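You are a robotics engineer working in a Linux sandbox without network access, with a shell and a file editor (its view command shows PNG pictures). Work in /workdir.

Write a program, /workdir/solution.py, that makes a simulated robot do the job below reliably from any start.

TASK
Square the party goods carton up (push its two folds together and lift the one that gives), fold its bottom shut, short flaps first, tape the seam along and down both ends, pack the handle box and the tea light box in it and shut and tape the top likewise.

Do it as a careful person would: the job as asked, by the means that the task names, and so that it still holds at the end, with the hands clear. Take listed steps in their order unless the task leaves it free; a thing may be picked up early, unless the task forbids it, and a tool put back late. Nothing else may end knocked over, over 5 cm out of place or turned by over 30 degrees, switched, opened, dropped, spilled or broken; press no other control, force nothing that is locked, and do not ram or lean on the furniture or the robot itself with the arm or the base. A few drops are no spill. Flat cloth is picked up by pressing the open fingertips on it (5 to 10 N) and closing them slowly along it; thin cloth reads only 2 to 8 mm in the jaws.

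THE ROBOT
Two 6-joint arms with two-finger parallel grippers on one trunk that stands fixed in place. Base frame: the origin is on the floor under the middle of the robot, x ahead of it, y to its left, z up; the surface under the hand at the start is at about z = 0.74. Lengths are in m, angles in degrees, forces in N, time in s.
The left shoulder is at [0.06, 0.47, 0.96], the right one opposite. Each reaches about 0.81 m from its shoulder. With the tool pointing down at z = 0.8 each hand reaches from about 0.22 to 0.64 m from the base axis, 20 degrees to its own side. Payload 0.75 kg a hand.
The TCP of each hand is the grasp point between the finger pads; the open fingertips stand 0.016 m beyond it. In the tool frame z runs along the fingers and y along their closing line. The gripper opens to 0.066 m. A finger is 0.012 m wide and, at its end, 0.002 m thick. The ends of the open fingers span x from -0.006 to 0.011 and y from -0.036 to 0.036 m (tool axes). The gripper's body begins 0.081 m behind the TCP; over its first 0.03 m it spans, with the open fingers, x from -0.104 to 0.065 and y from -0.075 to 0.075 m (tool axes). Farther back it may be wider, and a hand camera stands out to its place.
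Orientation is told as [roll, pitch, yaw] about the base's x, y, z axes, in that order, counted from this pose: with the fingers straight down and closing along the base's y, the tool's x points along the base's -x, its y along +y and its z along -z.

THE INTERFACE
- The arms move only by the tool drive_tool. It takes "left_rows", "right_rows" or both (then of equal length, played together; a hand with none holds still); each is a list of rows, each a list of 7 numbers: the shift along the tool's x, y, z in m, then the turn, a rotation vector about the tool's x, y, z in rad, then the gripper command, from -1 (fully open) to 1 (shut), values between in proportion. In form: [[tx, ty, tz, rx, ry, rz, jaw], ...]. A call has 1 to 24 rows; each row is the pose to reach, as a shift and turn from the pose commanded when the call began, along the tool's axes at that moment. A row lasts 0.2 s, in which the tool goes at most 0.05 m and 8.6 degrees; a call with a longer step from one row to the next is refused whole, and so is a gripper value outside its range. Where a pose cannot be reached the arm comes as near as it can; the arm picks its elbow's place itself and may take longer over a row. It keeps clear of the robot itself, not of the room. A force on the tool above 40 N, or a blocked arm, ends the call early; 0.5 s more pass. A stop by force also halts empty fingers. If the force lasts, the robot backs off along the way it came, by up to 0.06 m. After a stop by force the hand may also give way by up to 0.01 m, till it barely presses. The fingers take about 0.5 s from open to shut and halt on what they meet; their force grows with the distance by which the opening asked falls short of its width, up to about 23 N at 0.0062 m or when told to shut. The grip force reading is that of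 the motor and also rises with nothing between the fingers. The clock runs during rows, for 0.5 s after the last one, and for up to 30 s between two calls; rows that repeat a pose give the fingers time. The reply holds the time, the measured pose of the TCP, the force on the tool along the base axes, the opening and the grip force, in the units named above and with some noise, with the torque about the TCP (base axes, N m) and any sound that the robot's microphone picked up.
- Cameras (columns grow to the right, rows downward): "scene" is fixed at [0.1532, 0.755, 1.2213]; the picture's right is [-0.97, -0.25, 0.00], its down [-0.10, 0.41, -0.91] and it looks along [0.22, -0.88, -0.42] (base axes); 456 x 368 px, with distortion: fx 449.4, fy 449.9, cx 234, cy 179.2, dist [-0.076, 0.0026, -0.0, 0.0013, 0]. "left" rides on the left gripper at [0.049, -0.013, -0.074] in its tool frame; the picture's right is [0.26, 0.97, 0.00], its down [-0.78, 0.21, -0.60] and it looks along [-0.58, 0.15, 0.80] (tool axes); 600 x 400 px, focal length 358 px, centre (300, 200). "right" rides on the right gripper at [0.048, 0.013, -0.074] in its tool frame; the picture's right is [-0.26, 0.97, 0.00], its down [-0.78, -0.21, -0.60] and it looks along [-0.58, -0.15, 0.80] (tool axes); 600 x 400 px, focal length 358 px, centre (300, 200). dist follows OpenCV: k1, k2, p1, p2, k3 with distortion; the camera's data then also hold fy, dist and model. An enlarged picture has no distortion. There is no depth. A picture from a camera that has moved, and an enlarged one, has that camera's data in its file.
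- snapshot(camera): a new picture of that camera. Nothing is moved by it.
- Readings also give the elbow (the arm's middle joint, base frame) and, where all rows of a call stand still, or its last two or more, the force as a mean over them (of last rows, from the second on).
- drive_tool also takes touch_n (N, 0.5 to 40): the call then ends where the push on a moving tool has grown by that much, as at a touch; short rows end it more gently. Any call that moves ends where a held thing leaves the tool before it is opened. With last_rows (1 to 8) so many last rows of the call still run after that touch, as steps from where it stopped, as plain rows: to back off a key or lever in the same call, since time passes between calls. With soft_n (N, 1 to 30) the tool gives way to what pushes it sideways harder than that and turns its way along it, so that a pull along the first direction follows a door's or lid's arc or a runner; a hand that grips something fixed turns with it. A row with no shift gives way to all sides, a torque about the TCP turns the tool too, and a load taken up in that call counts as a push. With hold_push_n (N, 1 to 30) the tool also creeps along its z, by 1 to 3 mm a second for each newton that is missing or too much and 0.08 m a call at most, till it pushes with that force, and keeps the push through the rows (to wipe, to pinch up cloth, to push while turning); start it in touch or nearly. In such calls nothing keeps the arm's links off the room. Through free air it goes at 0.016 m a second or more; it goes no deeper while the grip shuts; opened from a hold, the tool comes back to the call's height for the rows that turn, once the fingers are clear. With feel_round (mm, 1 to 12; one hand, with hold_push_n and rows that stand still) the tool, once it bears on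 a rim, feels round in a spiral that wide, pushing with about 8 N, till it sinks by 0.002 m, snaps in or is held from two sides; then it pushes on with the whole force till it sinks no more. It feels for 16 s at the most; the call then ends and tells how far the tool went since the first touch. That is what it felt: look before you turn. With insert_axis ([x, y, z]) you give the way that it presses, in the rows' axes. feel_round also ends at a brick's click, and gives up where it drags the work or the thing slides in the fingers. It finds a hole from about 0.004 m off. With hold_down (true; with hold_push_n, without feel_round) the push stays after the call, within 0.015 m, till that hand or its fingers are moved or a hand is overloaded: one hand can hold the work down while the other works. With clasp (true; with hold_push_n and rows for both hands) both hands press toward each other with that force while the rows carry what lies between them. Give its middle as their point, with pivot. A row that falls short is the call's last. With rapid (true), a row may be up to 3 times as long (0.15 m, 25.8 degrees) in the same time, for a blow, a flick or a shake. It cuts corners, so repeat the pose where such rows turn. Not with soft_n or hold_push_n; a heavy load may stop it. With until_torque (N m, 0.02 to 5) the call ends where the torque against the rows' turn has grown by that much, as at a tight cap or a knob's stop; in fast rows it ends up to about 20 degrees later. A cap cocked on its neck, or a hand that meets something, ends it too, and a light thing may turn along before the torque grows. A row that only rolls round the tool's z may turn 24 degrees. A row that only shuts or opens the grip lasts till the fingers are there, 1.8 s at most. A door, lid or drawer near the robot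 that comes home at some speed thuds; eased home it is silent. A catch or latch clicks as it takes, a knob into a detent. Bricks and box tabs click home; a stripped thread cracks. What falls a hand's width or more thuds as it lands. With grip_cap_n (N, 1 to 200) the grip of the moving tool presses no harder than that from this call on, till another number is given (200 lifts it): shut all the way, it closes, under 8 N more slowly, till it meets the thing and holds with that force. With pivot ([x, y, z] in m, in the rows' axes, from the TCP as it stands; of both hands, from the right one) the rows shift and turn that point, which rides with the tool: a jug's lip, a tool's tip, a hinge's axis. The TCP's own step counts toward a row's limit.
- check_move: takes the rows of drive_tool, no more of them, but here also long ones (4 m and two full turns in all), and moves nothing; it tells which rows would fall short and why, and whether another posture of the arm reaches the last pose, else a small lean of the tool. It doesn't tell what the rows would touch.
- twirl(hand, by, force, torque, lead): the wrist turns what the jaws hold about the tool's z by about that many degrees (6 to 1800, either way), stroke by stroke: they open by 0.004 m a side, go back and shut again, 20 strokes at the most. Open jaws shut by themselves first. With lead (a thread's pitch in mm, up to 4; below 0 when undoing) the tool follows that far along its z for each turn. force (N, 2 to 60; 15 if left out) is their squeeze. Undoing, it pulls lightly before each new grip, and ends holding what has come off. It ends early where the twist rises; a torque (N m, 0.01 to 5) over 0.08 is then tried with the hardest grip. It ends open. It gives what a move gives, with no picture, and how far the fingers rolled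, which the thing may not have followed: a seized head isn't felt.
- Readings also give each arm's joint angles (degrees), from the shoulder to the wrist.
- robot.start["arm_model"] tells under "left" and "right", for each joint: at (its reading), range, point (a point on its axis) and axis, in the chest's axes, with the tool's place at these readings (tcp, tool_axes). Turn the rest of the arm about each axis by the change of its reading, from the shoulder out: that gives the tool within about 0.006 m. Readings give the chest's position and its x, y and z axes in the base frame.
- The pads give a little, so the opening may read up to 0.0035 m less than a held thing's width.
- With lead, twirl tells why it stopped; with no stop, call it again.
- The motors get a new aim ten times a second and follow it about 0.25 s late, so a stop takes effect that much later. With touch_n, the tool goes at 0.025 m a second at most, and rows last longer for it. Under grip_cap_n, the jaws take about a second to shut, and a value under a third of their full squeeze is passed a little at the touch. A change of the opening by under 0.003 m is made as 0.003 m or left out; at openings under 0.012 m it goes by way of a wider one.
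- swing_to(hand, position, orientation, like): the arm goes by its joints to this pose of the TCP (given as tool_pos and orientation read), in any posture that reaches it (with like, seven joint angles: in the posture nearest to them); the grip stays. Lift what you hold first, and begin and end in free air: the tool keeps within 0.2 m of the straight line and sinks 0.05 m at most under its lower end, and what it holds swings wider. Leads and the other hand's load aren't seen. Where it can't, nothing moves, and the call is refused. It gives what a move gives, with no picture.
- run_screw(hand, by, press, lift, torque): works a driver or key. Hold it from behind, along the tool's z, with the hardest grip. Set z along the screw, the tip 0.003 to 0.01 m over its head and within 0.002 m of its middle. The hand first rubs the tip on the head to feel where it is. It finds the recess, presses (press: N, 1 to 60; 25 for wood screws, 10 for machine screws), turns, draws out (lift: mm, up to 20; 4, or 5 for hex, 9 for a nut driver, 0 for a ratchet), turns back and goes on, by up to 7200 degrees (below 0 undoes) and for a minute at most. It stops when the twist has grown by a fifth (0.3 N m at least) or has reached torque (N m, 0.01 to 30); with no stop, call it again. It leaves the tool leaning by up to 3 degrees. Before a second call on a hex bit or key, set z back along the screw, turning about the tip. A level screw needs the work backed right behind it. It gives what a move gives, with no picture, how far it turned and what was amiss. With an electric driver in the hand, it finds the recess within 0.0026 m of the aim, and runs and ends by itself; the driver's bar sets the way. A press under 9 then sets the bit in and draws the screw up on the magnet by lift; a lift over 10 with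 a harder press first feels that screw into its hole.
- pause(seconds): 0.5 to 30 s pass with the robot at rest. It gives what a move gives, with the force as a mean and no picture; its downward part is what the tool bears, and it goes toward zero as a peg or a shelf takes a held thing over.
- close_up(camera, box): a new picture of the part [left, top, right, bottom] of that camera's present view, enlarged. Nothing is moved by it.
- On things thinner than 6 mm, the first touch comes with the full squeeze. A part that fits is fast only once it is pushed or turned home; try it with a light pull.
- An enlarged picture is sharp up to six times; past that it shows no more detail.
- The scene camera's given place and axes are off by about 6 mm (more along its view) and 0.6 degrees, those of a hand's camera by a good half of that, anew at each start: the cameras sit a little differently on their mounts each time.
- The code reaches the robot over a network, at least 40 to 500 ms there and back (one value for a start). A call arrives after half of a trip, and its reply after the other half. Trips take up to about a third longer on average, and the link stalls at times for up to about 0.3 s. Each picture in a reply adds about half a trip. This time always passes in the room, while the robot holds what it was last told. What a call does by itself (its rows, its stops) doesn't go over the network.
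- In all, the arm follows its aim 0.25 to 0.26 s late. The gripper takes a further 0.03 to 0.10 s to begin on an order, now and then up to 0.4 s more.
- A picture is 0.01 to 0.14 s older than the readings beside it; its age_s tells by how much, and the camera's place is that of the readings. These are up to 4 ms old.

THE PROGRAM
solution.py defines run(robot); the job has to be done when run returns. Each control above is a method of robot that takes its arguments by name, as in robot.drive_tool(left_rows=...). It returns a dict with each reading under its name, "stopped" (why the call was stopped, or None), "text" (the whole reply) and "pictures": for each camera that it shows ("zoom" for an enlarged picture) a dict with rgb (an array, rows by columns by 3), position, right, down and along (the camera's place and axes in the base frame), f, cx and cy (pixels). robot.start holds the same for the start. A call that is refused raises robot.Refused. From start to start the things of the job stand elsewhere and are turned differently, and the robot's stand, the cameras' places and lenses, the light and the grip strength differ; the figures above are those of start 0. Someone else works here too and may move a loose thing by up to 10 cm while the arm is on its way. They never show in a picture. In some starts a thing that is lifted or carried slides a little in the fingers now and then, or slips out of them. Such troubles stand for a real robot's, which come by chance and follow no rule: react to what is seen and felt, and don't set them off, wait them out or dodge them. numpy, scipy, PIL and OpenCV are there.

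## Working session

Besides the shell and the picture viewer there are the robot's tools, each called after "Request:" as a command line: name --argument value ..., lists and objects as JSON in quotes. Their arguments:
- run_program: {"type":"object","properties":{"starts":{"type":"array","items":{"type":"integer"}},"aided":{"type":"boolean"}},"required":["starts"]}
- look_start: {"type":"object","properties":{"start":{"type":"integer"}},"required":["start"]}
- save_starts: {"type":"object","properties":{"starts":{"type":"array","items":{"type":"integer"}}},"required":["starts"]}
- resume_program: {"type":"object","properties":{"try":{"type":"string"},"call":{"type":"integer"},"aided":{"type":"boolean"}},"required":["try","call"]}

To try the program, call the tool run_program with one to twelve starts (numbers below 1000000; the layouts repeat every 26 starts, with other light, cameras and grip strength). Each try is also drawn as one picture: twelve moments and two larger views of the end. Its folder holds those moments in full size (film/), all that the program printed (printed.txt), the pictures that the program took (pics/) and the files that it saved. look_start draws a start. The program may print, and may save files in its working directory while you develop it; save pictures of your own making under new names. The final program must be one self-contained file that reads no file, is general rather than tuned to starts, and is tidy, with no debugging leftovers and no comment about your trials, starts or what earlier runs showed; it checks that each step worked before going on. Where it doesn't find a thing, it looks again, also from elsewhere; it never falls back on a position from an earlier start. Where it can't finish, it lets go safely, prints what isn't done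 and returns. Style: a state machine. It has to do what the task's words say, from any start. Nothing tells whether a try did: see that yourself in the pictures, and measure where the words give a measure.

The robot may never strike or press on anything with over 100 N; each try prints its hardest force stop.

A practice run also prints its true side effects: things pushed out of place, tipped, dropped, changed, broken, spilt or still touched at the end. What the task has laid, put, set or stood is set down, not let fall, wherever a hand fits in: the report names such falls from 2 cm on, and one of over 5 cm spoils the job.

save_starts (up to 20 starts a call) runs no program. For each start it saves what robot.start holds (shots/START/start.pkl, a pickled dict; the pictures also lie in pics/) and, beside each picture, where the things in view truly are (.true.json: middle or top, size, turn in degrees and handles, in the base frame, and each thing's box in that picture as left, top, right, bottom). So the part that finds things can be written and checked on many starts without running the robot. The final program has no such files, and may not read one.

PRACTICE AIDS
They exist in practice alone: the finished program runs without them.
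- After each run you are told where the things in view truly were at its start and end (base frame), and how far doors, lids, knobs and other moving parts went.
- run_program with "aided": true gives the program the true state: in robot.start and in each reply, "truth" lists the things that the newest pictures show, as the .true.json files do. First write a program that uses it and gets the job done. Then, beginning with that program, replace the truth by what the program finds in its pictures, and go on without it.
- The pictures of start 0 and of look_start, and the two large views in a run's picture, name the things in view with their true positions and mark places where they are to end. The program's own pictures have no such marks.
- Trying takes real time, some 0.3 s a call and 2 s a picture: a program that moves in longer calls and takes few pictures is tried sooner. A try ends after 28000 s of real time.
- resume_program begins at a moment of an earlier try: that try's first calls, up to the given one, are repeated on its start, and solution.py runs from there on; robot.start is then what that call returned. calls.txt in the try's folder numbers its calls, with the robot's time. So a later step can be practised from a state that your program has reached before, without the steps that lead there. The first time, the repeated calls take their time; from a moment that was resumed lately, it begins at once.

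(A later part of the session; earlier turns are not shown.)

```bash
cd /workdir && wc -l src/*.py && cp -r src /tmp/src_ctx20 && cat src/a_base.py
```

```text
   376 src/a_base.py
   543 src/b_eyes.py
   356 src/c_hands.py
   158 src/d_boxes.py
   308 src/e_gun.py
   359 src/f_job.py
   180 src/z_dev.py
    26 src/zz_exp.py
  2306 total
"""Erects the party goods carton, tapes its bottom, packs the two boxes and tapes its top.

The job is a state machine (see Job): each state looks, acts, checks its result and names the
next state. Lengths are in m, angles in degrees, forces in N, all in the robot's base frame.
"""
import contextlib
import copy
import itertools
import math
from collections import Counter, namedtuple

import cv2
import numpy as np
from scipy import ndimage
from scipy.spatial.transform import Rotation

TABLE = 0.74
HANDS = ("left", "right")
SIDE = {"left": 1.0, "right": -1.0}

# The carton: outer half sizes, wall height, flap length, and the flat blank about its front wall.
HALF_LENGTH, HALF_WIDTH, WALL, FLAP, BOARD = 0.1235, 0.0885, 0.121, 0.085, 0.0035
FOLDS = {"left": 0.12, "right": -0.29}
RIM_INVERTED = TABLE + FLAP + WALL
RIM_UPRIGHT = TABLE + 2 * BOARD + WALL
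RIM = {"bottom": RIM_INVERTED, "top": RIM_UPRIGHT}
TOP = {end: rim + BOARD for end, rim in RIM.items()}
BOX_SIZES = {"handle box": (0.15, 0.055, 0.038), "tea light box": (0.125, 0.045, 0.036)}
BOX_COLOURS = {"handle box": "purple", "tea light box": "orange"}

# The tape gun as it lies, from the middle of its roll and the table: where it is gripped, and its roller.
GUN_GRIP, GUN_ROLLER = np.array([-0.118, -0.0265, 0.029]), np.array([0.105, -0.06, 0.029])
ROLLER_RADIUS, ROLLER_END, TAPE_WIDTH = 0.012, 0.027, 0.048


class Trouble(Exception):
    """A step did not work out."""


class Unseen(Trouble):
    """A thing is not in the pictures where it was looked for."""


class Dropped(Trouble):
    """What the hand held has left it."""


# ---------------------------------------------------------------------------- geometry

def vec(*values):
    return np.array(values, float)


UP = vec(0, 0, 1)


def sind(angle):
    return math.sin(math.radians(angle))


def cosd(angle):
    return math.cos(math.radians(angle))


def wrap(angle, period=360):
    return (angle + period / 2) % period - period / 2


def unit(v):
    return np.asarray(v, float) / np.linalg.norm(v)


def heading(azimuth):
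    return vec(cosd(azimuth), sind(azimuth), 0)


def azimuth_of(v):
    return math.degrees(math.atan2(v[1], v[0]))


def rot_x(angle):
    c, s = cosd(angle), sind(angle)
    return np.array([[1, 0, 0], [0, c, -s], [0, s, c]])


def rot_y(angle):
    c, s = cosd(angle), sind(angle)
    return np.array([[c, 0, s], [0, 1, 0], [-s, 0, c]])


def rot_z(angle):
    c, s = cosd(angle), sind(angle)
    return np.array([[c, -s, 0], [s, c, 0], [0, 0, 1]])


def rotvec(matrix):
    return Rotation.from_matrix(matrix).as_rotvec()


def turned(vector):
    return Rotation.from_rotvec(vector).as_matrix()


class Place(namedtuple("Place", "x y yaw")):
    """Where a thing stands on the table."""

    def point(self, along=0.0, across=0.0, z=0.0):
        return vec(self.x, self.y, 0) + rot_z(self.yaw) @ vec(along, across, z)

    def local(self, point):
        return (point - self.point()) @ rot_z(self.yaw)

    def distance(self, other):
        return math.hypot(self.x - other.x, self.y - other.y)

    def toward(self, other, share):
        return Place(*(a + (b - a) * share for a, b in zip(self, other)))

    def corners(self, length, width):
        return np.array([self.point(a * length / 2, b * width / 2)
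                         for a, b in ((1, 1), (-1, 1), (-1, -1), (1, -1))])


# ---------------------------------------------------------------------------- the arms

Pose = namedtuple("Pose", "p R jaw")
OPEN, SHUT = -1.0, 1.0
TIP = vec(0.003, 0, 0.016)
TOOL_DOWN = np.diag([-1.0, 1.0, -1.0])
SHOULDER = {"left": vec(0.06, 0.47, 0.96), "right": vec(0.06, -0.47, 0.96)}
UPPER_ARM, FOREARM, HAND = math.hypot(0.3, 0.06), 0.3, 0.1997
ELBOW_OFFSET = math.degrees(math.atan2(0.06, 0.3))
WRIST_TO_TOOL = np.array([[0, 0, 1.0], [0, 1, 0], [-1, 0, 0]])
JOINT_LOW, JOINT_HIGH = vec(-175, -104, 2, -175, -105, -175), vec(175, 70, 178, 175, 126, 175)
STIFFNESS = vec(85, 240, 350, 140, 600, 20)


def jaw_for(width):
    return float(np.clip(1 - 2 * width / 0.066, OPEN, SHUT))


def leaning(azimuth, tilt, roll=0):
    """Tool axes with the wrist leaning by tilt toward azimuth and the closing line level.

    With roll 0 the hand's camera is on the lower side, with roll 180 on the upper side.
    """
    return rot_z(azimuth + 180) @ rot_y(-tilt) @ TOOL_DOWN @ rot_z(roll)


def tip_at(point, axes, jaw):
    return Pose(point - axes @ TIP, axes, jaw)


def shifted(pose, shift):
    return pose._replace(p=pose.p + shift)


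RESTING = {hand: Pose(vec(0.30, 0.30 * SIDE[hand], 1.20), leaning(100 * SIDE[hand], 18), OPEN) for hand in HANDS}


def forward(hand, q):
    """The tool's place and axes at the joint angles q."""
    side = -SIDE[hand]
    base = rot_z(side * q[0])
    forearm = base @ rot_y(q[1] + q[2] - 90)
    wrist = SHOULDER[hand] + base @ rot_y(q[1] + ELBOW_OFFSET) @ UP * UPPER_ARM + forearm[:, 0] * FOREARM
    axes = forearm @ rot_x(side * q[3]) @ rot_y(q[4]) @ rot_x(side * q[5]) @ WRIST_TO_TOOL
    return wrist + axes[:, 2] * HAND, axes


def stretch(hand, pose):
    """How far the wrist is from the shoulder."""
    return np.linalg.norm(pose.p - pose.R[:, 2] * HAND - SHOULDER[hand])


def posture(hand, pose, margin=0.0):
    """The joint angles for a pose, with the wrist bent forward, or None where it is out of reach."""
    side, reach = -SIDE[hand], stretch(hand, pose)
    if not 0.1 < reach < UPPER_ARM + FOREARM - 1e-4:
        return None
    wrist = pose.p - pose.R[:, 2] * HAND - SHOULDER[hand]
    at_shoulder = math.acos((UPPER_ARM ** 2 + reach ** 2 - FOREARM ** 2) / (2 * UPPER_ARM * reach))
    at_elbow = math.acos((UPPER_ARM ** 2 + FOREARM ** 2 - reach ** 2) / (2 * UPPER_ARM * FOREARM))
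    swing = azimuth_of(wrist)
    lift = math.degrees(math.atan2(math.hypot(*wrist[:2]), wrist[2]) - at_shoulder) - ELBOW_OFFSET
    bend = 180 - math.degrees(at_elbow) + ELBOW_OFFSET
    m = (rot_z(swing) @ rot_y(lift + bend - 90)).T @ pose.R @ WRIST_TO_TOOL.T
    q = vec(side * swing, lift, bend, side * math.degrees(math.atan2(m[1, 0], -m[2, 0])),
            math.degrees(math.acos(np.clip(m[0, 0], -1, 1))), side * math.degrees(math.atan2(m[0, 1], m[0, 2])))
    return q if min((q - JOINT_LOW).min(), (JOINT_HIGH - q).min()) >= margin else None


def within_reach(hand, *poses):
    """Whether the arm takes all these poses with something to spare."""
    postures = [posture(hand, pose, 4) for pose in poses]
    return (all(q is not None and q[4] > 12 for q in postures)
            and all(stretch(hand, pose) < 0.596 for pose in poses)
            and all(np.abs(a - b).max() < 120 for a, b in zip(postures, postures[1:])))


def drawn_in(hand, pose):
    """The pose, brought level toward the shoulder as far as is needed to reach it."""
    toward = unit((SHOULDER[hand] - pose.p) * (1, 1, 0))
    poses = [shifted(pose, distance * toward) for distance in np.arange(0, 0.15, 0.005)]
    return next((near for near in poses if stretch(hand, near) < 0.598), poses[-1])


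def viewpoint(hand, target, azimuth, distance):
    """A pose from which the hand's camera sees target between the open fingers, as nearly as asked as may be."""
    sight = unit(vec(-0.47, 0.12 * SIDE[hand], 0.88))
    camera = vec(0.049, -0.013 * SIDE[hand], -0.074)
    for turn, nearer, tilt in itertools.product((0, -15, 15, -30, 30), (0, 0.05, 0.1),
                                                (15, 20, 25, 30, 35, 40, 45, 10, 5, 0)):
        axes = leaning((azimuth + turn) * SIDE[hand], tilt)
        pose = Pose(target - axes @ ((distance - nearer) * sight + camera), axes, OPEN)
        if pose.p[0] > 0.22 and abs(pose.p[1]) < 0.6 and pose.p[2] > 1.02 and within_reach(hand, pose):
            return pose
    return RESTING[hand]


def pushing(hand, pose, force, point=TIP):
    """The command at which the soft joints keep the hand at pose while its point exerts force."""
    q = posture(hand, pose, -10)
    if q is None:
        raise Trouble(f"the {hand} hand cannot reach where it has to push")

    def place(angles):
        p, axes = forward(hand, angles)
        return p + axes @ point

    jacobian = np.array([place(q + 0.01 * e) - place(q) for e in np.eye(6)]) / math.radians(0.01)
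    return Pose(*forward(hand, q + np.degrees(jacobian @ force / STIFFNESS)), pose.jaw)


class Arms:
    """Drives the hands through poses in the base frame and keeps the latest readings."""

    def __init__(self, robot):
        self.robot = robot
        self.readings = robot.start
        self.heard = ""
        self.command = {hand: self.pose(hand, OPEN) for hand in HANDS}

    def call(self, tool, **arguments):
        try:
            reply = getattr(self.robot, tool)(**arguments)
        except self.robot.Refused as refusal:
            raise Trouble(f"the robot refused: {refusal}") from refusal
        if "left_tool_pos" in reply:
            self.readings = reply
        self.heard += " ".join(line for line in reply["text"].splitlines() if line.startswith("heard"))
        return reply

    def listen(self):
        """The sounds since the last time of asking."""
        heard, self.heard = self.heard, ""
        return heard

    def pose(self, hand, jaw=None):
        turn = Rotation.from_euler("xyz", self.readings[hand + "_orientation"], degrees=True)
        return Pose(vec(*self.readings[hand + "_tool_pos"]), turn.as_matrix() @ TOOL_DOWN, jaw)

    def tip(self, hand):
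        pose = self.pose(hand)
        return pose.p + pose.R @ TIP

    def width(self, hand):
        return self.readings[hand + "_width"]

    def force(self, hand):
        return vec(*self.readings[hand + "_wrist_force"])

    def torque(self, hand):
        return vec(*self.readings[hand + "_ft_torque"])

    def move(self, left=None, right=None, step=0.035, turn=7.0, hold=1, **options):
        """Goes in straight lines through a pose, or a list of poses, for each hand that is given."""
        paths = {hand: path if isinstance(path, list) else [path]
                 for hand, path in zip(HANDS, (left, right)) if path is not None}
        rows = {hand: [self.command[hand]] for hand in paths}
        for index in range(max(len(path) for path in paths.values())):
            legs = {}
            for hand, path in paths.items():
                start, goal = rows[hand][-1], path[min(index, len(path) - 1)]
                legs[hand] = start, goal, rotvec(start.R.T @ goal.R)
            count = max(max(np.linalg.norm(goal.p - start.p) / step, math.degrees(np.linalg.norm(arc)) / turn)
                        for start, goal, arc in legs.values())
            count = max(1, math.ceil(count - 1e-6))
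            for hand, (start, goal, arc) in legs.items():
                rows[hand] += [Pose(start.p + (goal.p - start.p) * share, start.R @ turned(arc * share), goal.jaw)
                               for share in np.arange(1, count + 1) / count]
        rows = {hand: poses[1:] + poses[-1:] * hold for hand, poses in rows.items()}
        for hand, poses in rows.items():
            if posture(hand, poses[-1]) is None:
                raise Trouble(f"the {hand} hand cannot reach {poses[-1].p.round(3)}")
        for first in range(0, len(next(iter(rows.values()))), 24):
            self.drive({hand: poses[first:first + 24] for hand, poses in rows.items()}, options)

    def drive(self, rows, options):
        arguments = dict(options)
        for hand, poses in rows.items():
            p, axes, _ = self.command[hand]
            arguments[hand + "_rows"] = [
                [float(v) for v in (*((pose.p - p) @ axes), *rotvec(axes.T @ pose.R), pose.jaw)] for pose in poses]
        loads = {hand: np.linalg.norm(self.force(hand)) for hand in HANDS if hand not in rows}
        reply = self.call("drive_tool", **arguments)
        for hand, load in loads.items():
            # The robot eases off a resting hand that is overloaded, and does not say so.
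            if load > 30 and np.linalg.norm(self.force(hand)) < 6:
                self.command[hand] = self.pose(hand, self.command[hand].jaw)
        stop = reply["stopped"] or next((line for line in reply["text"].splitlines() if "out of reach" in line), None)
        for hand, poses in rows.items():
            self.command[hand] = self.pose(hand, poses[-1].jaw) if stop else poses[-1]
        if stop:
            raise (Dropped if "left the tool" in stop else Trouble)(stop.split(";")[0])

    def both(self, path_of, **options):
        self.move(**{hand: path_of(hand) for hand in HANDS}, **options)

    def swing(self, left=None, right=None, step=0.035, turn=7.0):
        """Goes by the joints to a pose for each hand that is given."""
        goals = {hand: goal for hand, goal in zip(HANDS, (left, right)) if goal is not None}
        ends = {}
        for hand, goal in goals.items():
            start, end = posture(hand, self.command[hand], -10), posture(hand, goal)
            if start is None:
                start = np.delete(self.readings[hand + "_joint angles"], 2)
            if end is None:
                raise Trouble(f"the {hand} hand cannot reach {goal.p.round(3)}")
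            ends[hand] = start, end
        for count in itertools.count(2):
            paths = {hand: [Pose(*forward(hand, start + (end - start) * share), goals[hand].jaw)
                            for share in np.linspace(0, 1, count + 1)] for hand, (start, end) in ends.items()}
            if all(np.linalg.norm(b.p - a.p) < step and math.degrees(np.linalg.norm(rotvec(a.R.T @ b.R))) < turn
                   for path in paths.values() for a, b in zip(path, path[1:])):
                break
        self.move(**{hand: path[1:] for hand, path in paths.items()}, step=step, turn=turn)

    def settle(self, axes=(1, 1, 1), tolerance=0.0015, **goals):
        """Corrects the commands till the hands read where they should; returns the corrections."""
        for _ in range(4):
            errors = {hand: (goal.p - self.pose(hand).p) * axes for hand, goal in goals.items()}
            if all(np.abs(error).max() < tolerance for error in errors.values()):
                break
            self.move(**{hand: shifted(self.command[hand], np.clip(error, -0.012, 0.012))
                         for hand, error in errors.items()})
        return {hand: self.command[hand].p - goal.p for hand, goal in goals.items()}

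    def grip(self, hand, jaw, hold=3, **options):
        self.move(**{hand: self.command[hand]._replace(jaw=jaw)}, hold=hold, **options)

    def retreat(self, hands=HANDS):
        """Lets go, draws the hands back along their fingers and lifts them clear of everything on the table."""
        for hand in hands:
            if self.width(hand) < 0.064 and self.width(hand) > 0.001:
                self.grip(hand, OPEN, grip_cap_n=200)
        for rise in (0.0, 0.1, 0.2, 0.3):
            goals = {}
            for hand in hands:
                pose = self.pose(hand, self.command[hand].jaw)
                back = shifted(pose, min(0.1, 1.08 - pose.p[2]) * UP if rise else -0.04 * pose.R[:, 2])
                back = drawn_in(hand, back)
                if pose.p[2] < 1.05 and posture(hand, back) is not None:
                    goals[hand] = back
            if goals:
                self.move(**goals, step=0.02)
        self.swing(**{hand: RESTING[hand] for hand in hands})
        for hand in hands:
            self.name_pose(hand)

    def name_pose(self, hand):
        """Gives the robot the commanded pose outright, since a stop by force shifts the one that rows count from."""
        p, axes, _ = self.command[hand]
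        orientation = Rotation.from_matrix(axes @ TOOL_DOWN).as_euler("xyz", degrees=True)
        self.call("swing_to", hand=hand, position=p.tolist(), orientation=orientation.tolist(),
                  like=list(self.readings[hand + "_joint angles"]))
```

```bash
cd /workdir && cat src/c_hands.py
```

```text
# ---------------------------------------------------------------------------- handling the carton

BLANK_MIDDLE = sum(FOLDS.values()) / 2
ROLLING_AXIS = TABLE + 0.235
CLASP = 17
OVERBEND = 135
TWIST = 40

# A way to roll: the left hand's wall, the heights of the walls' middle before and after, the clasp's
# offset from it (ahead, up), the angle, and the hands' twist and droop at the outset.
Way = namedtuple("Way", "wall heights offset angle twist droop")
STAND_UP = Way(0, (TABLE + HALF_WIDTH, RIM_INVERTED - WALL / 2), (-0.03, 0.015), 90, 45, 0)
TURN_OVER = Way(-90, (RIM_INVERTED - WALL / 2, RIM_UPRIGHT - WALL / 2), (0, -0.024), -180, 195, 4)
CARRY_LEVEL = {end: Way(-90, (rim - WALL / 2,) * 2, (0, 0), 0, 15, 0) for end, rim in RIM.items()}

# A pair of flaps: the left hand's wall, its hinge's distance from the middle and height over the rim, how
# far toward the robot the hands pinch and tilt, their outward lean at the outset and the end, and the bend.
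Flaps = namedtuple("Flaps", "wall hinge lift nearer tilt leans bend")
SHORT_FLAPS = Flaps(0, HALF_LENGTH - BOARD / 2, 0, -0.01, 15, (0, 24), 72)
LONG_FLAPS = Flaps(-90, HALF_WIDTH - BOARD / 2, BOARD, 0.03, 25, (6, 33), 60)


def flap_point(carton, outward, hinge, rim, angle, radius, sideways=0.0):
    """A point just off a flap's outer face; outward is its wall's bearing in the carton's frame."""
    wall = Place(carton.x, carton.y, carton.yaw + outward)
    return wall.point(hinge - radius * sind(angle) + 0.003 * cosd(angle), sideways,
                      rim + radius * cosd(angle) + 0.003 * sind(angle))


def leant_in(point, azimuth, tilt, roll):
    """The open left hand with its tips at point, tilted further than asked where its reach needs that."""
    poses = [tip_at(point, leaning(azimuth, tilt + more, roll), OPEN) for more in range(20)]
    return next((pose for pose in poses if stretch("left", pose) < 0.593), poses[-1])


class CartonWork:
    """The moves that the two hands make on the carton."""

    def __init__(self, arms):
        self.arms = arms

    def drag(self, start, goal, grips):
        """Slides the flat blank under the fingertips; grips says how far along it each hand presses."""
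        steps = math.ceil(max(start.distance(goal) / 0.02, abs(goal.yaw - start.yaw) / 4, 1))
        places = [start.toward(goal, share) for share in np.linspace(0, 1, steps + 1)]
        paths = {hand: self.pressing_path(hand, places, along) for hand, along in grips.items()}
        if not all(paths.values()):
            return False
        self.arms.swing(**{hand: shifted(path[0], 0.12 * UP) for hand, path in paths.items()})
        self.arms.move(**{hand: shifted(path[0], 0.015 * UP) for hand, path in paths.items()})
        pressed = {hand: [pushing(hand, pose, -(10 if pose.R[2, 2] < -cosd(16) else 20) * UP) for pose in path]
                   for hand, path in paths.items()}
        self.arms.move(**{hand: path[0] for hand, path in pressed.items()}, step=0.012)
        self.arms.move(**pressed, step=0.025, hold=2)
        self.arms.move(**{hand: shifted(path[-1], 0.02 * UP) for hand, path in paths.items()}, step=0.015)
        self.arms.move(**{hand: shifted(path[-1], 0.12 * UP) for hand, path in paths.items()})
        return True

    @staticmethod
    def pressing_path(hand, places, along):
        """The most upright hand that reaches a spot of the blank at all of its places, if any does."""
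        across = float(np.clip(min(place.x for place in places) - 0.35, -0.05, 0.04))
        points = [place.point(along, across, TABLE + 0.011) for place in places]
        lean = azimuth_of(SHOULDER[hand] - np.mean(points, axis=0))
        for tilt in (5, 15, 23, 30):
            path = [tip_at(point, leaning(lean, tilt), SHUT) for point in points]
            if within_reach(hand, shifted(path[0], 0.12 * UP), *path, shifted(path[-1], 0.12 * UP)):
                return path
        return None

    def raise_fold(self, blank, opening):
        """Pushes the two folds together and lifts the right one, till the carton lies open on its side.

        That fold gives only when its upper layer is pushed. So the right hand, leaning outward,
        stands on its outer finger, and the opening sets the height of the inner one.
        """
        arms = self.arms
        along = heading(blank.yaw)
        jaws = {"left": SHUT, "right": jaw_for(opening)}
        axes = {hand: leaning(blank.yaw + 90 - 90 * SIDE[hand], 29, -90 * SIDE[hand]) for hand in HANDS}
        inner = {"left": TIP, "right": TIP + vec(0, opening / 2, 0)}
        standing = {"left": TABLE, "right": TABLE + opening * sind(29)}

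        def finger(hand, point, inward=0.0, down=0.0):
            force = -inward * SIDE[hand] * along - down * UP
            return pushing(hand, Pose(point - axes[hand] @ inner[hand], axes[hand], jaws[hand]), force)

        def beside(hand, rise, down=0.0):
            return finger(hand, blank.point(FOLDS[hand] + SIDE[hand] * 0.018, 0, standing[hand] + rise), 0, down)

        def where(hand):
            pose = arms.pose(hand)
            return pose.p + pose.R @ inner[hand]

        arms.swing(**{hand: beside(hand, 0.13) for hand in HANDS})
        arms.both(lambda hand: beside(hand, 0.02))
        hovering = HANDS
        for rise in np.arange(0.008, -0.012, -0.003):
            if hovering:
                arms.move(**{hand: beside(hand, rise, 8) for hand in hovering}, step=0.006)
            hovering = [hand for hand in hovering if arms.force(hand)[2] < 9]
        floor, stop = where("left")[2], where("right")
        arms.move(right=finger("right", stop, 0, 12))

        def anchor():
            return blank.point(blank.local(where("left"))[0], 0, floor)

        half, down, track = (FOLDS["left"] - FOLDS["right"]) / 2, 6.5, [anchor()]
        while len(track) < 12:
            arms.move(left=finger("left", anchor(), 15, down), step=0.008)
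            down = float(np.clip(down + 800 * (where("left")[2] - floor - 0.002), 3, 10))
            track.append(anchor())
            if len(track) > 2 and np.linalg.norm(track[-1] - track[-3]) < 0.003 and self.spare(half) < 0.028:
                break
        self.check_clasp(half)
        jaws["right"] = jaw_for(opening + 0.004)
        corner = where("left")
        arms.move(left=finger("left", corner, 15, 9), right=finger("right", stop, 20, 10), step=0.006, hold=2)
        arms.move(right=finger("right", where("right") + 0.025 * UP, 21), step=0.005, hold=2)
        corner, length = where("left"), np.linalg.norm(where("left") - where("right"))

        def lifting(angle, force, down=0.0):
            point = corner - (length - 0.17 + 0.17 * cosd(angle)) * along + (0.006 + 0.17 * sind(angle)) * UP
            inward, _, up = force * unit(corner - point) @ rot_z(blank.yaw)
            return finger("right", point, inward, down - up)

        arms.move(left=finger("left", corner, 11, 8), right=[lifting(20, 18), lifting(30, 14), lifting(38, 11)],
                  step=0.01)
        print("gave", length - np.linalg.norm(where("left") - where("right")))
        gave = np.linalg.norm(where("left") - where("right")) < length - 0.008
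        if gave:
            arms.move(left=finger("left", corner, 9, 8), right=lifting(50, 7), step=0.01)
            axes["left"] = leaning(blank.yaw, 45, -90)
            arms.move(left=finger("left", corner, 5, 6), step=0.01)
            arms.move(right=[lifting(angle, 5) for angle in range(55, 106, 5)], step=0.015)
            arms.move(left=finger("left", corner, 1, 2), right=lifting(105, 0, 5), step=0.01)
        else:
            arms.move(right=[lifting(25, 10), lifting(10, 10), lifting(2, 8)], step=0.01)
        arms.move(left=[finger("left", corner + out * along + up * UP)
                        for out, up in ((0.006, 0.005), (0.028, 0.03), (0.14, 0.25))], step=0.02)
        if gave:
            arms.move(right=[lifting(angle, 0) for angle in range(111, OVERBEND + 1, 4)], step=0.012, hold=2)
            arms.move(right=[lifting(angle, 0) for angle in range(OVERBEND, 110, -4)], step=0.012)
        arms.move(right=[finger("right", where("right") - distance * axes["right"][:, 2])
                         for distance in (0.01, 0.05, 0.15)], step=0.012)

    def roll(self, start, goal, way):
        """Clasps two opposite walls and turns the carton about the line between the hands.

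        The hands stay nearly square to the walls, since a fingertip that leans slides off. The open left
        hand meets its wall first and gives the turn; the shut right hand bears on one point opposite.
        """
        arms = self.arms
        half = HALF_WIDTH if way.wall % 180 else HALF_LENGTH
        start_z, goal_z = way.heights
        jaws = {"left": OPEN, "right": SHUT}

        def palm(hand, place, z, angle, outside):
            frame = rot_z(place.yaw + way.wall - 90)
            offset = vec(way.offset[0], SIDE[hand] * (half + outside), way.offset[1])
            axes = rot_x(SIDE[hand] * way.droop) @ rot_y(way.twist + angle) @ leaning(SIDE[hand] * 90, 90)
            return tip_at(place.point(z=z) + frame @ rot_y(angle) @ offset, frame @ axes, jaws[hand])

        def clasp(hand, place, z, angle):
            force = -SIDE[hand] * CLASP * heading(place.yaw + way.wall)
            return pushing(hand, palm(hand, place, z, angle, 0), force)

        def height(angle):
            return (rot_y(angle) @ vec(way.offset[0], 0, way.offset[1]))[2]

        def tips():
            return np.mean([arms.tip(hand)[2] for hand in HANDS])

        arms.swing(**{hand: palm(hand, start, start_z + 0.2, 0, 0.08) for hand in HANDS})
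        arms.both(lambda hand: palm(hand, start, start_z + 0.004, 0, 0.05))
        arms.both(lambda hand: palm(hand, start, start_z + 0.004, 0, 0.01 - 0.02 * SIDE[hand]), step=0.012)
        arms.both(lambda hand: clasp(hand, start, start_z + 0.004, 0), step=0.01, hold=2)
        self.check_clasp(half)
        sag = tips() - start_z - height(0)
        arms.both(lambda hand: [clasp(hand, start.toward(goal, share), start_z + 0.025, 0)
                                for share in np.linspace(0, 1, 6)], step=0.02, turn=5.1, hold=0)
        arms.both(lambda hand: [clasp(hand, goal, ROLLING_AXIS - height(angle), angle)
                                for angle in np.linspace(0, way.angle, abs(way.angle) // 10 + 1) if way.angle]
                  + [clasp(hand, goal, goal_z + 0.02, way.angle)], step=0.02, turn=5.1)
        self.check_clasp(half)
        drop = tips() - (goal_z + height(way.angle) + sag) + 0.004
        arms.both(lambda hand: shifted(arms.command[hand], -drop * UP), step=0.008)
        arms.both(lambda hand: palm(hand, goal, goal_z + 0.005, way.angle, 0.03), step=0.01)
        arms.both(lambda hand: palm(hand, goal, goal_z + 0.2, way.angle, 0.09))

    def spare(self, half):
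        """By how much the hands' tips are farther apart than twice half."""
        return np.linalg.norm(self.arms.tip("left") - self.arms.tip("right")) - 2 * half

    def check_clasp(self, half):
        print("span", round(self.spare(half), 4))
        if not -0.028 < self.spare(half) < 0.045:
            raise Trouble("the carton is not between the hands")

    def steer(self, start, goal, rim):
        """Slides and turns the carton, holding it by the long flap that stands nearer to the right hand."""
        arms = self.arms

        def hand(place, rise, jaw):
            point = place.point(0, HALF_WIDTH - BOARD / 2, rim + FLAP - 0.03 + rise)
            return tip_at(point, leaning(place.yaw + 180, 12), jaw)

        arms.swing(right=hand(start, 0.07, OPEN))
        trim = arms.settle(right=hand(start, 0.07, OPEN))["right"]
        arms.move(right=shifted(hand(start, 0, OPEN), trim), step=0.015)
        arms.grip("right", SHUT, hold=4, grip_cap_n=200)
        self.check_pinch("right")
        steps = math.ceil(max(abs(goal.yaw - start.yaw) / 5, 1))
        arms.move(right=[shifted(hand(start.toward(goal, share), 0.004, SHUT), trim)
                         for share in np.linspace(0, 1, steps + 1)], step=0.015)
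        arms.settle(axes=(1, 1, 0), tolerance=0.003, right=hand(goal, 0, SHUT))
        arms.grip("right", OPEN)
        arms.move(right=shifted(arms.command["right"], 0.08 * UP), step=0.025)

    def break_creases(self, flaps, carton, goal, rim, fresh):
        """Pinches two opposite flaps, which draws the limp carton square, takes it to goal and bends the flaps in.

        A fresh crease resists and then gives at once, so each flap stays caged between its hand's fingers.
        A flap that has given before leans in and is not pinched, only pushed.
        """
        arms = self.arms

        def cage(hand, place, angle, rise=0.0, jaw=None):
            wall = Place(place.x, place.y, place.yaw + flaps.wall + 90 - 90 * SIDE[hand])
            lean = np.interp(angle, (0, flaps.bend), flaps.leans)
            opening = 0.027 * sind(angle + lean) + 0.004 if angle else 0
            point = wall.point(flaps.hinge - 0.058 * sind(angle) - opening / 2 * cosd(lean), flaps.nearer * SIDE[hand],
                               rim + flaps.lift + 0.058 * cosd(angle) + opening / 2 * sind(lean) + rise)
            axes = rot_z(wall.yaw) @ rot_y(lean + 150 * rise) @ leaning(90 * SIDE[hand], flaps.tilt)
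            return tip_at(point, axes, jaw_for(opening) if jaw is None else jaw)

        over = {hand: cage(hand, carton, 0, 0.06, OPEN) for hand in HANDS}
        arms.swing(**over)
        trims = arms.settle(**over)
        arms.both(lambda hand: shifted(cage(hand, carton, 0, 0, OPEN), trims[hand]), step=0.02)
        arms.both(lambda hand: shifted(cage(hand, carton, 0), trims[hand]), hold=4, grip_cap_n=200)
        for hand in HANDS * fresh:
            self.check_pinch(hand)
        arms.both(lambda hand: [shifted(cage(hand, carton.toward(goal, share), 0, 0.002), trims[hand])
                                for share in np.linspace(0, 1, 5)], step=0.012, turn=4)
        for angle in np.linspace(0, flaps.bend, 10)[1:]:
            arms.both(lambda hand: shifted(cage(hand, goal, angle), trims[hand]), step=0.005, hold=0)
        held_back = max(np.linalg.norm((arms.pose(hand).p - arms.command[hand].p)[:2]) for hand in HANDS)
        print("flap held back", round(held_back, 3))
        arms.both(lambda hand: shifted(cage(hand, goal, 40, 0.06), trims[hand]), step=0.02)
        return held_back < 0.028

    def check_pinch(self, hand):
        print("flap", self.arms.width(hand))
        if not 0.0005 < self.arms.width(hand) < 0.008:
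            raise Trouble("the flap is not between the fingers")

    def crease_short_flaps(self, carton, rim):
        """Presses both short flaps in against their walls, so that they stay below the rim when let go.

        The hands are twisted, which lets their bodies sink in between the long flaps. Where the
        carton is out of square, the flaps' corners catch on the rim, and a sway frees them.
        """
        arms = self.arms

        def finger(hand, angle, radius, tilt, sway=0.0):
            outward = 90 - 90 * SIDE[hand]
            point = flap_point(carton, outward, 0.12, rim, angle, radius, sway)
            return tip_at(point, leaning(carton.yaw + outward, tilt, 180 + TWIST * SIDE[hand]), SHUT)

        def pressing(hand, tilt):
            while stretch(hand, finger(hand, 152 - tilt, 0.05, tilt)) > 0.59:
                tilt += 2
            return pushing(hand, finger(hand, 152 - tilt, 0.05, tilt), 9 * SIDE[hand] * heading(carton.yaw) - 3 * UP)

        arms.swing(**{hand: shifted(finger(hand, 5, 0.06, 25), 0.09 * UP) for hand in HANDS})
        arms.both(lambda hand: finger(hand, 5, 0.065, 25))
        arms.both(lambda hand: [finger(hand, 58, 0.055, 25), finger(hand, 80, 0.048, 22)], step=0.015, hold=0)
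        for sway in (0, -0.008, -0.016, 0.008, 0.016, -0.012, -0.024, 0):
            arms.both(lambda hand: pushing(hand, finger(hand, 108, 0.045, 18, sway), -8 * UP), step=0.008, hold=2)
            if max(arms.tip(hand)[2] for hand in HANDS) < rim - 0.006:
                break
        else:
            raise Trouble("the short flaps do not pass the rim")
        arms.both(lambda hand: [finger(hand, 125, 0.045, 10), finger(hand, 140, 0.045, 8)], step=0.015, hold=0)
        for lean in (0, 13, -13, 0):
            arms.both(lambda hand: pressing(hand, lean * SIDE[hand] if lean else 5), step=0.012, turn=4, hold=3)
        arms.both(lambda hand: [finger(hand, angle, 0.045, 6) for angle in (135, 110, 85)]
                  + [shifted(finger(hand, 85, 0.04, 5), 0.04 * UP), shifted(finger(hand, 85, 0.03, 25), 0.12 * UP)],
                  step=0.02)

    def shut_long_flaps(self, carton, rim):
        """Folds both long flaps down and leaves the left hand astride the seam, holding them."""
        arms = self.arms

        def fingers(hand, angle, radius=0.058, tilt=45, rise=0.0):
            outward, sideways = -90 * SIDE[hand], 0.03 * (hand == "right")
            point = flap_point(carton, outward, 0.085, rim + BOARD, angle, radius, sideways) + rise * UP
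            return tip_at(point, leaning(carton.yaw + outward, tilt), OPEN)

        arms.swing(**{hand: fingers(hand, -10, 0.07, 55, 0.05) for hand in HANDS})
        arms.both(lambda hand: fingers(hand, -5, 0.066, 55))
        arms.both(lambda hand: [fingers(hand, 30, 0.064, 50), fingers(hand, 50, 0.062)]
                  + [fingers(hand, angle) for angle in (62, 74, 85)] + [pushing(hand, fingers(hand, 90), -14 * UP)],
                  step=0.012)
        arms.move(left=[fingers("left", angle) for angle in (75, 55, 35)] + [fingers("left", 20, tilt=52, rise=0.04)],
                  step=0.02)
        self.hold_seam(carton, rim + BOARD)
        arms.move(right=[fingers("right", 90, rise=0.02), fingers("right", 30, 0.08, rise=0.02),
                         fingers("right", -45, 0.09, rise=0.06)], step=0.02)

    def hold_seam(self, carton, top):
        """Brings the left hand down astride the near end of the seam, taking the left flap along."""
        arms = self.arms

        def astride(across, height):
            return leant_in(carton.point(0.078, across, top + height), carton.yaw - 22, 30, 0)

        arms.swing(left=astride(-0.05, 0.10))
        arms.move(left=astride(-0.04, 0.06))
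        trim = arms.settle(axes=(1, 1, 0), left=astride(-0.04, 0.06))["left"]
        arms.move(left=[shifted(astride(*stage), trim) for stage in ((-0.02, 0.04), (-0.008, 0.025), (0, 0.008))],
                  step=0.012)
        self.bear_down(shifted(astride(0, 0), trim))

    def bear_down(self, pose):
        """Presses the left hand on the carton's top, whose height is felt since the readings may be off."""
        for rise in (0.014, 0.007, 0):
            self.arms.move(left=pushing("left", shifted(pose, rise * UP), -18 * UP), step=0.01)
            if self.arms.force("left")[2] > 20:
                break

    def lift_left(self):
        """Takes the left hand off the carton's top and to the side."""
        lifted = drawn_in("left", shifted(self.arms.pose("left", OPEN), 0.025 * UP))
        self.arms.move(left=[lifted, shifted(lifted, vec(0.02, 0.2, 0.04))], step=0.025)

    def watch_from_left(self, carton, top):
        """Turns the left hand's camera on the carton's top from the side, clear of the gun's way."""
        sight, camera = unit(vec(-0.34, 0.12, 0.93)), vec(0.049, -0.013, -0.074)
        axes = leaning(86, 60, 180)
        self.arms.swing(left=Pose(carton.point(-0.015, 0, top) - axes @ (0.37 * sight + camera), axes, OPEN))

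    def steady(self, carton, top):
        """Presses on the left flap from the side, clear of the seam, so that the carton does not slide."""
        arms = self.arms

        def fingers(across, height):
            return leant_in(carton.point(0, across, top + height), carton.yaw - 90, 30, 180)

        arms.swing(left=fingers(-0.2, 0.06))
        arms.move(left=fingers(-0.06, 0.026), step=0.025)
        trim = arms.settle(axes=(1, 1, 0), tolerance=0.003, left=fingers(-0.06, 0.026))["left"]
        self.bear_down(shifted(fingers(-0.066, 0), trim))
```

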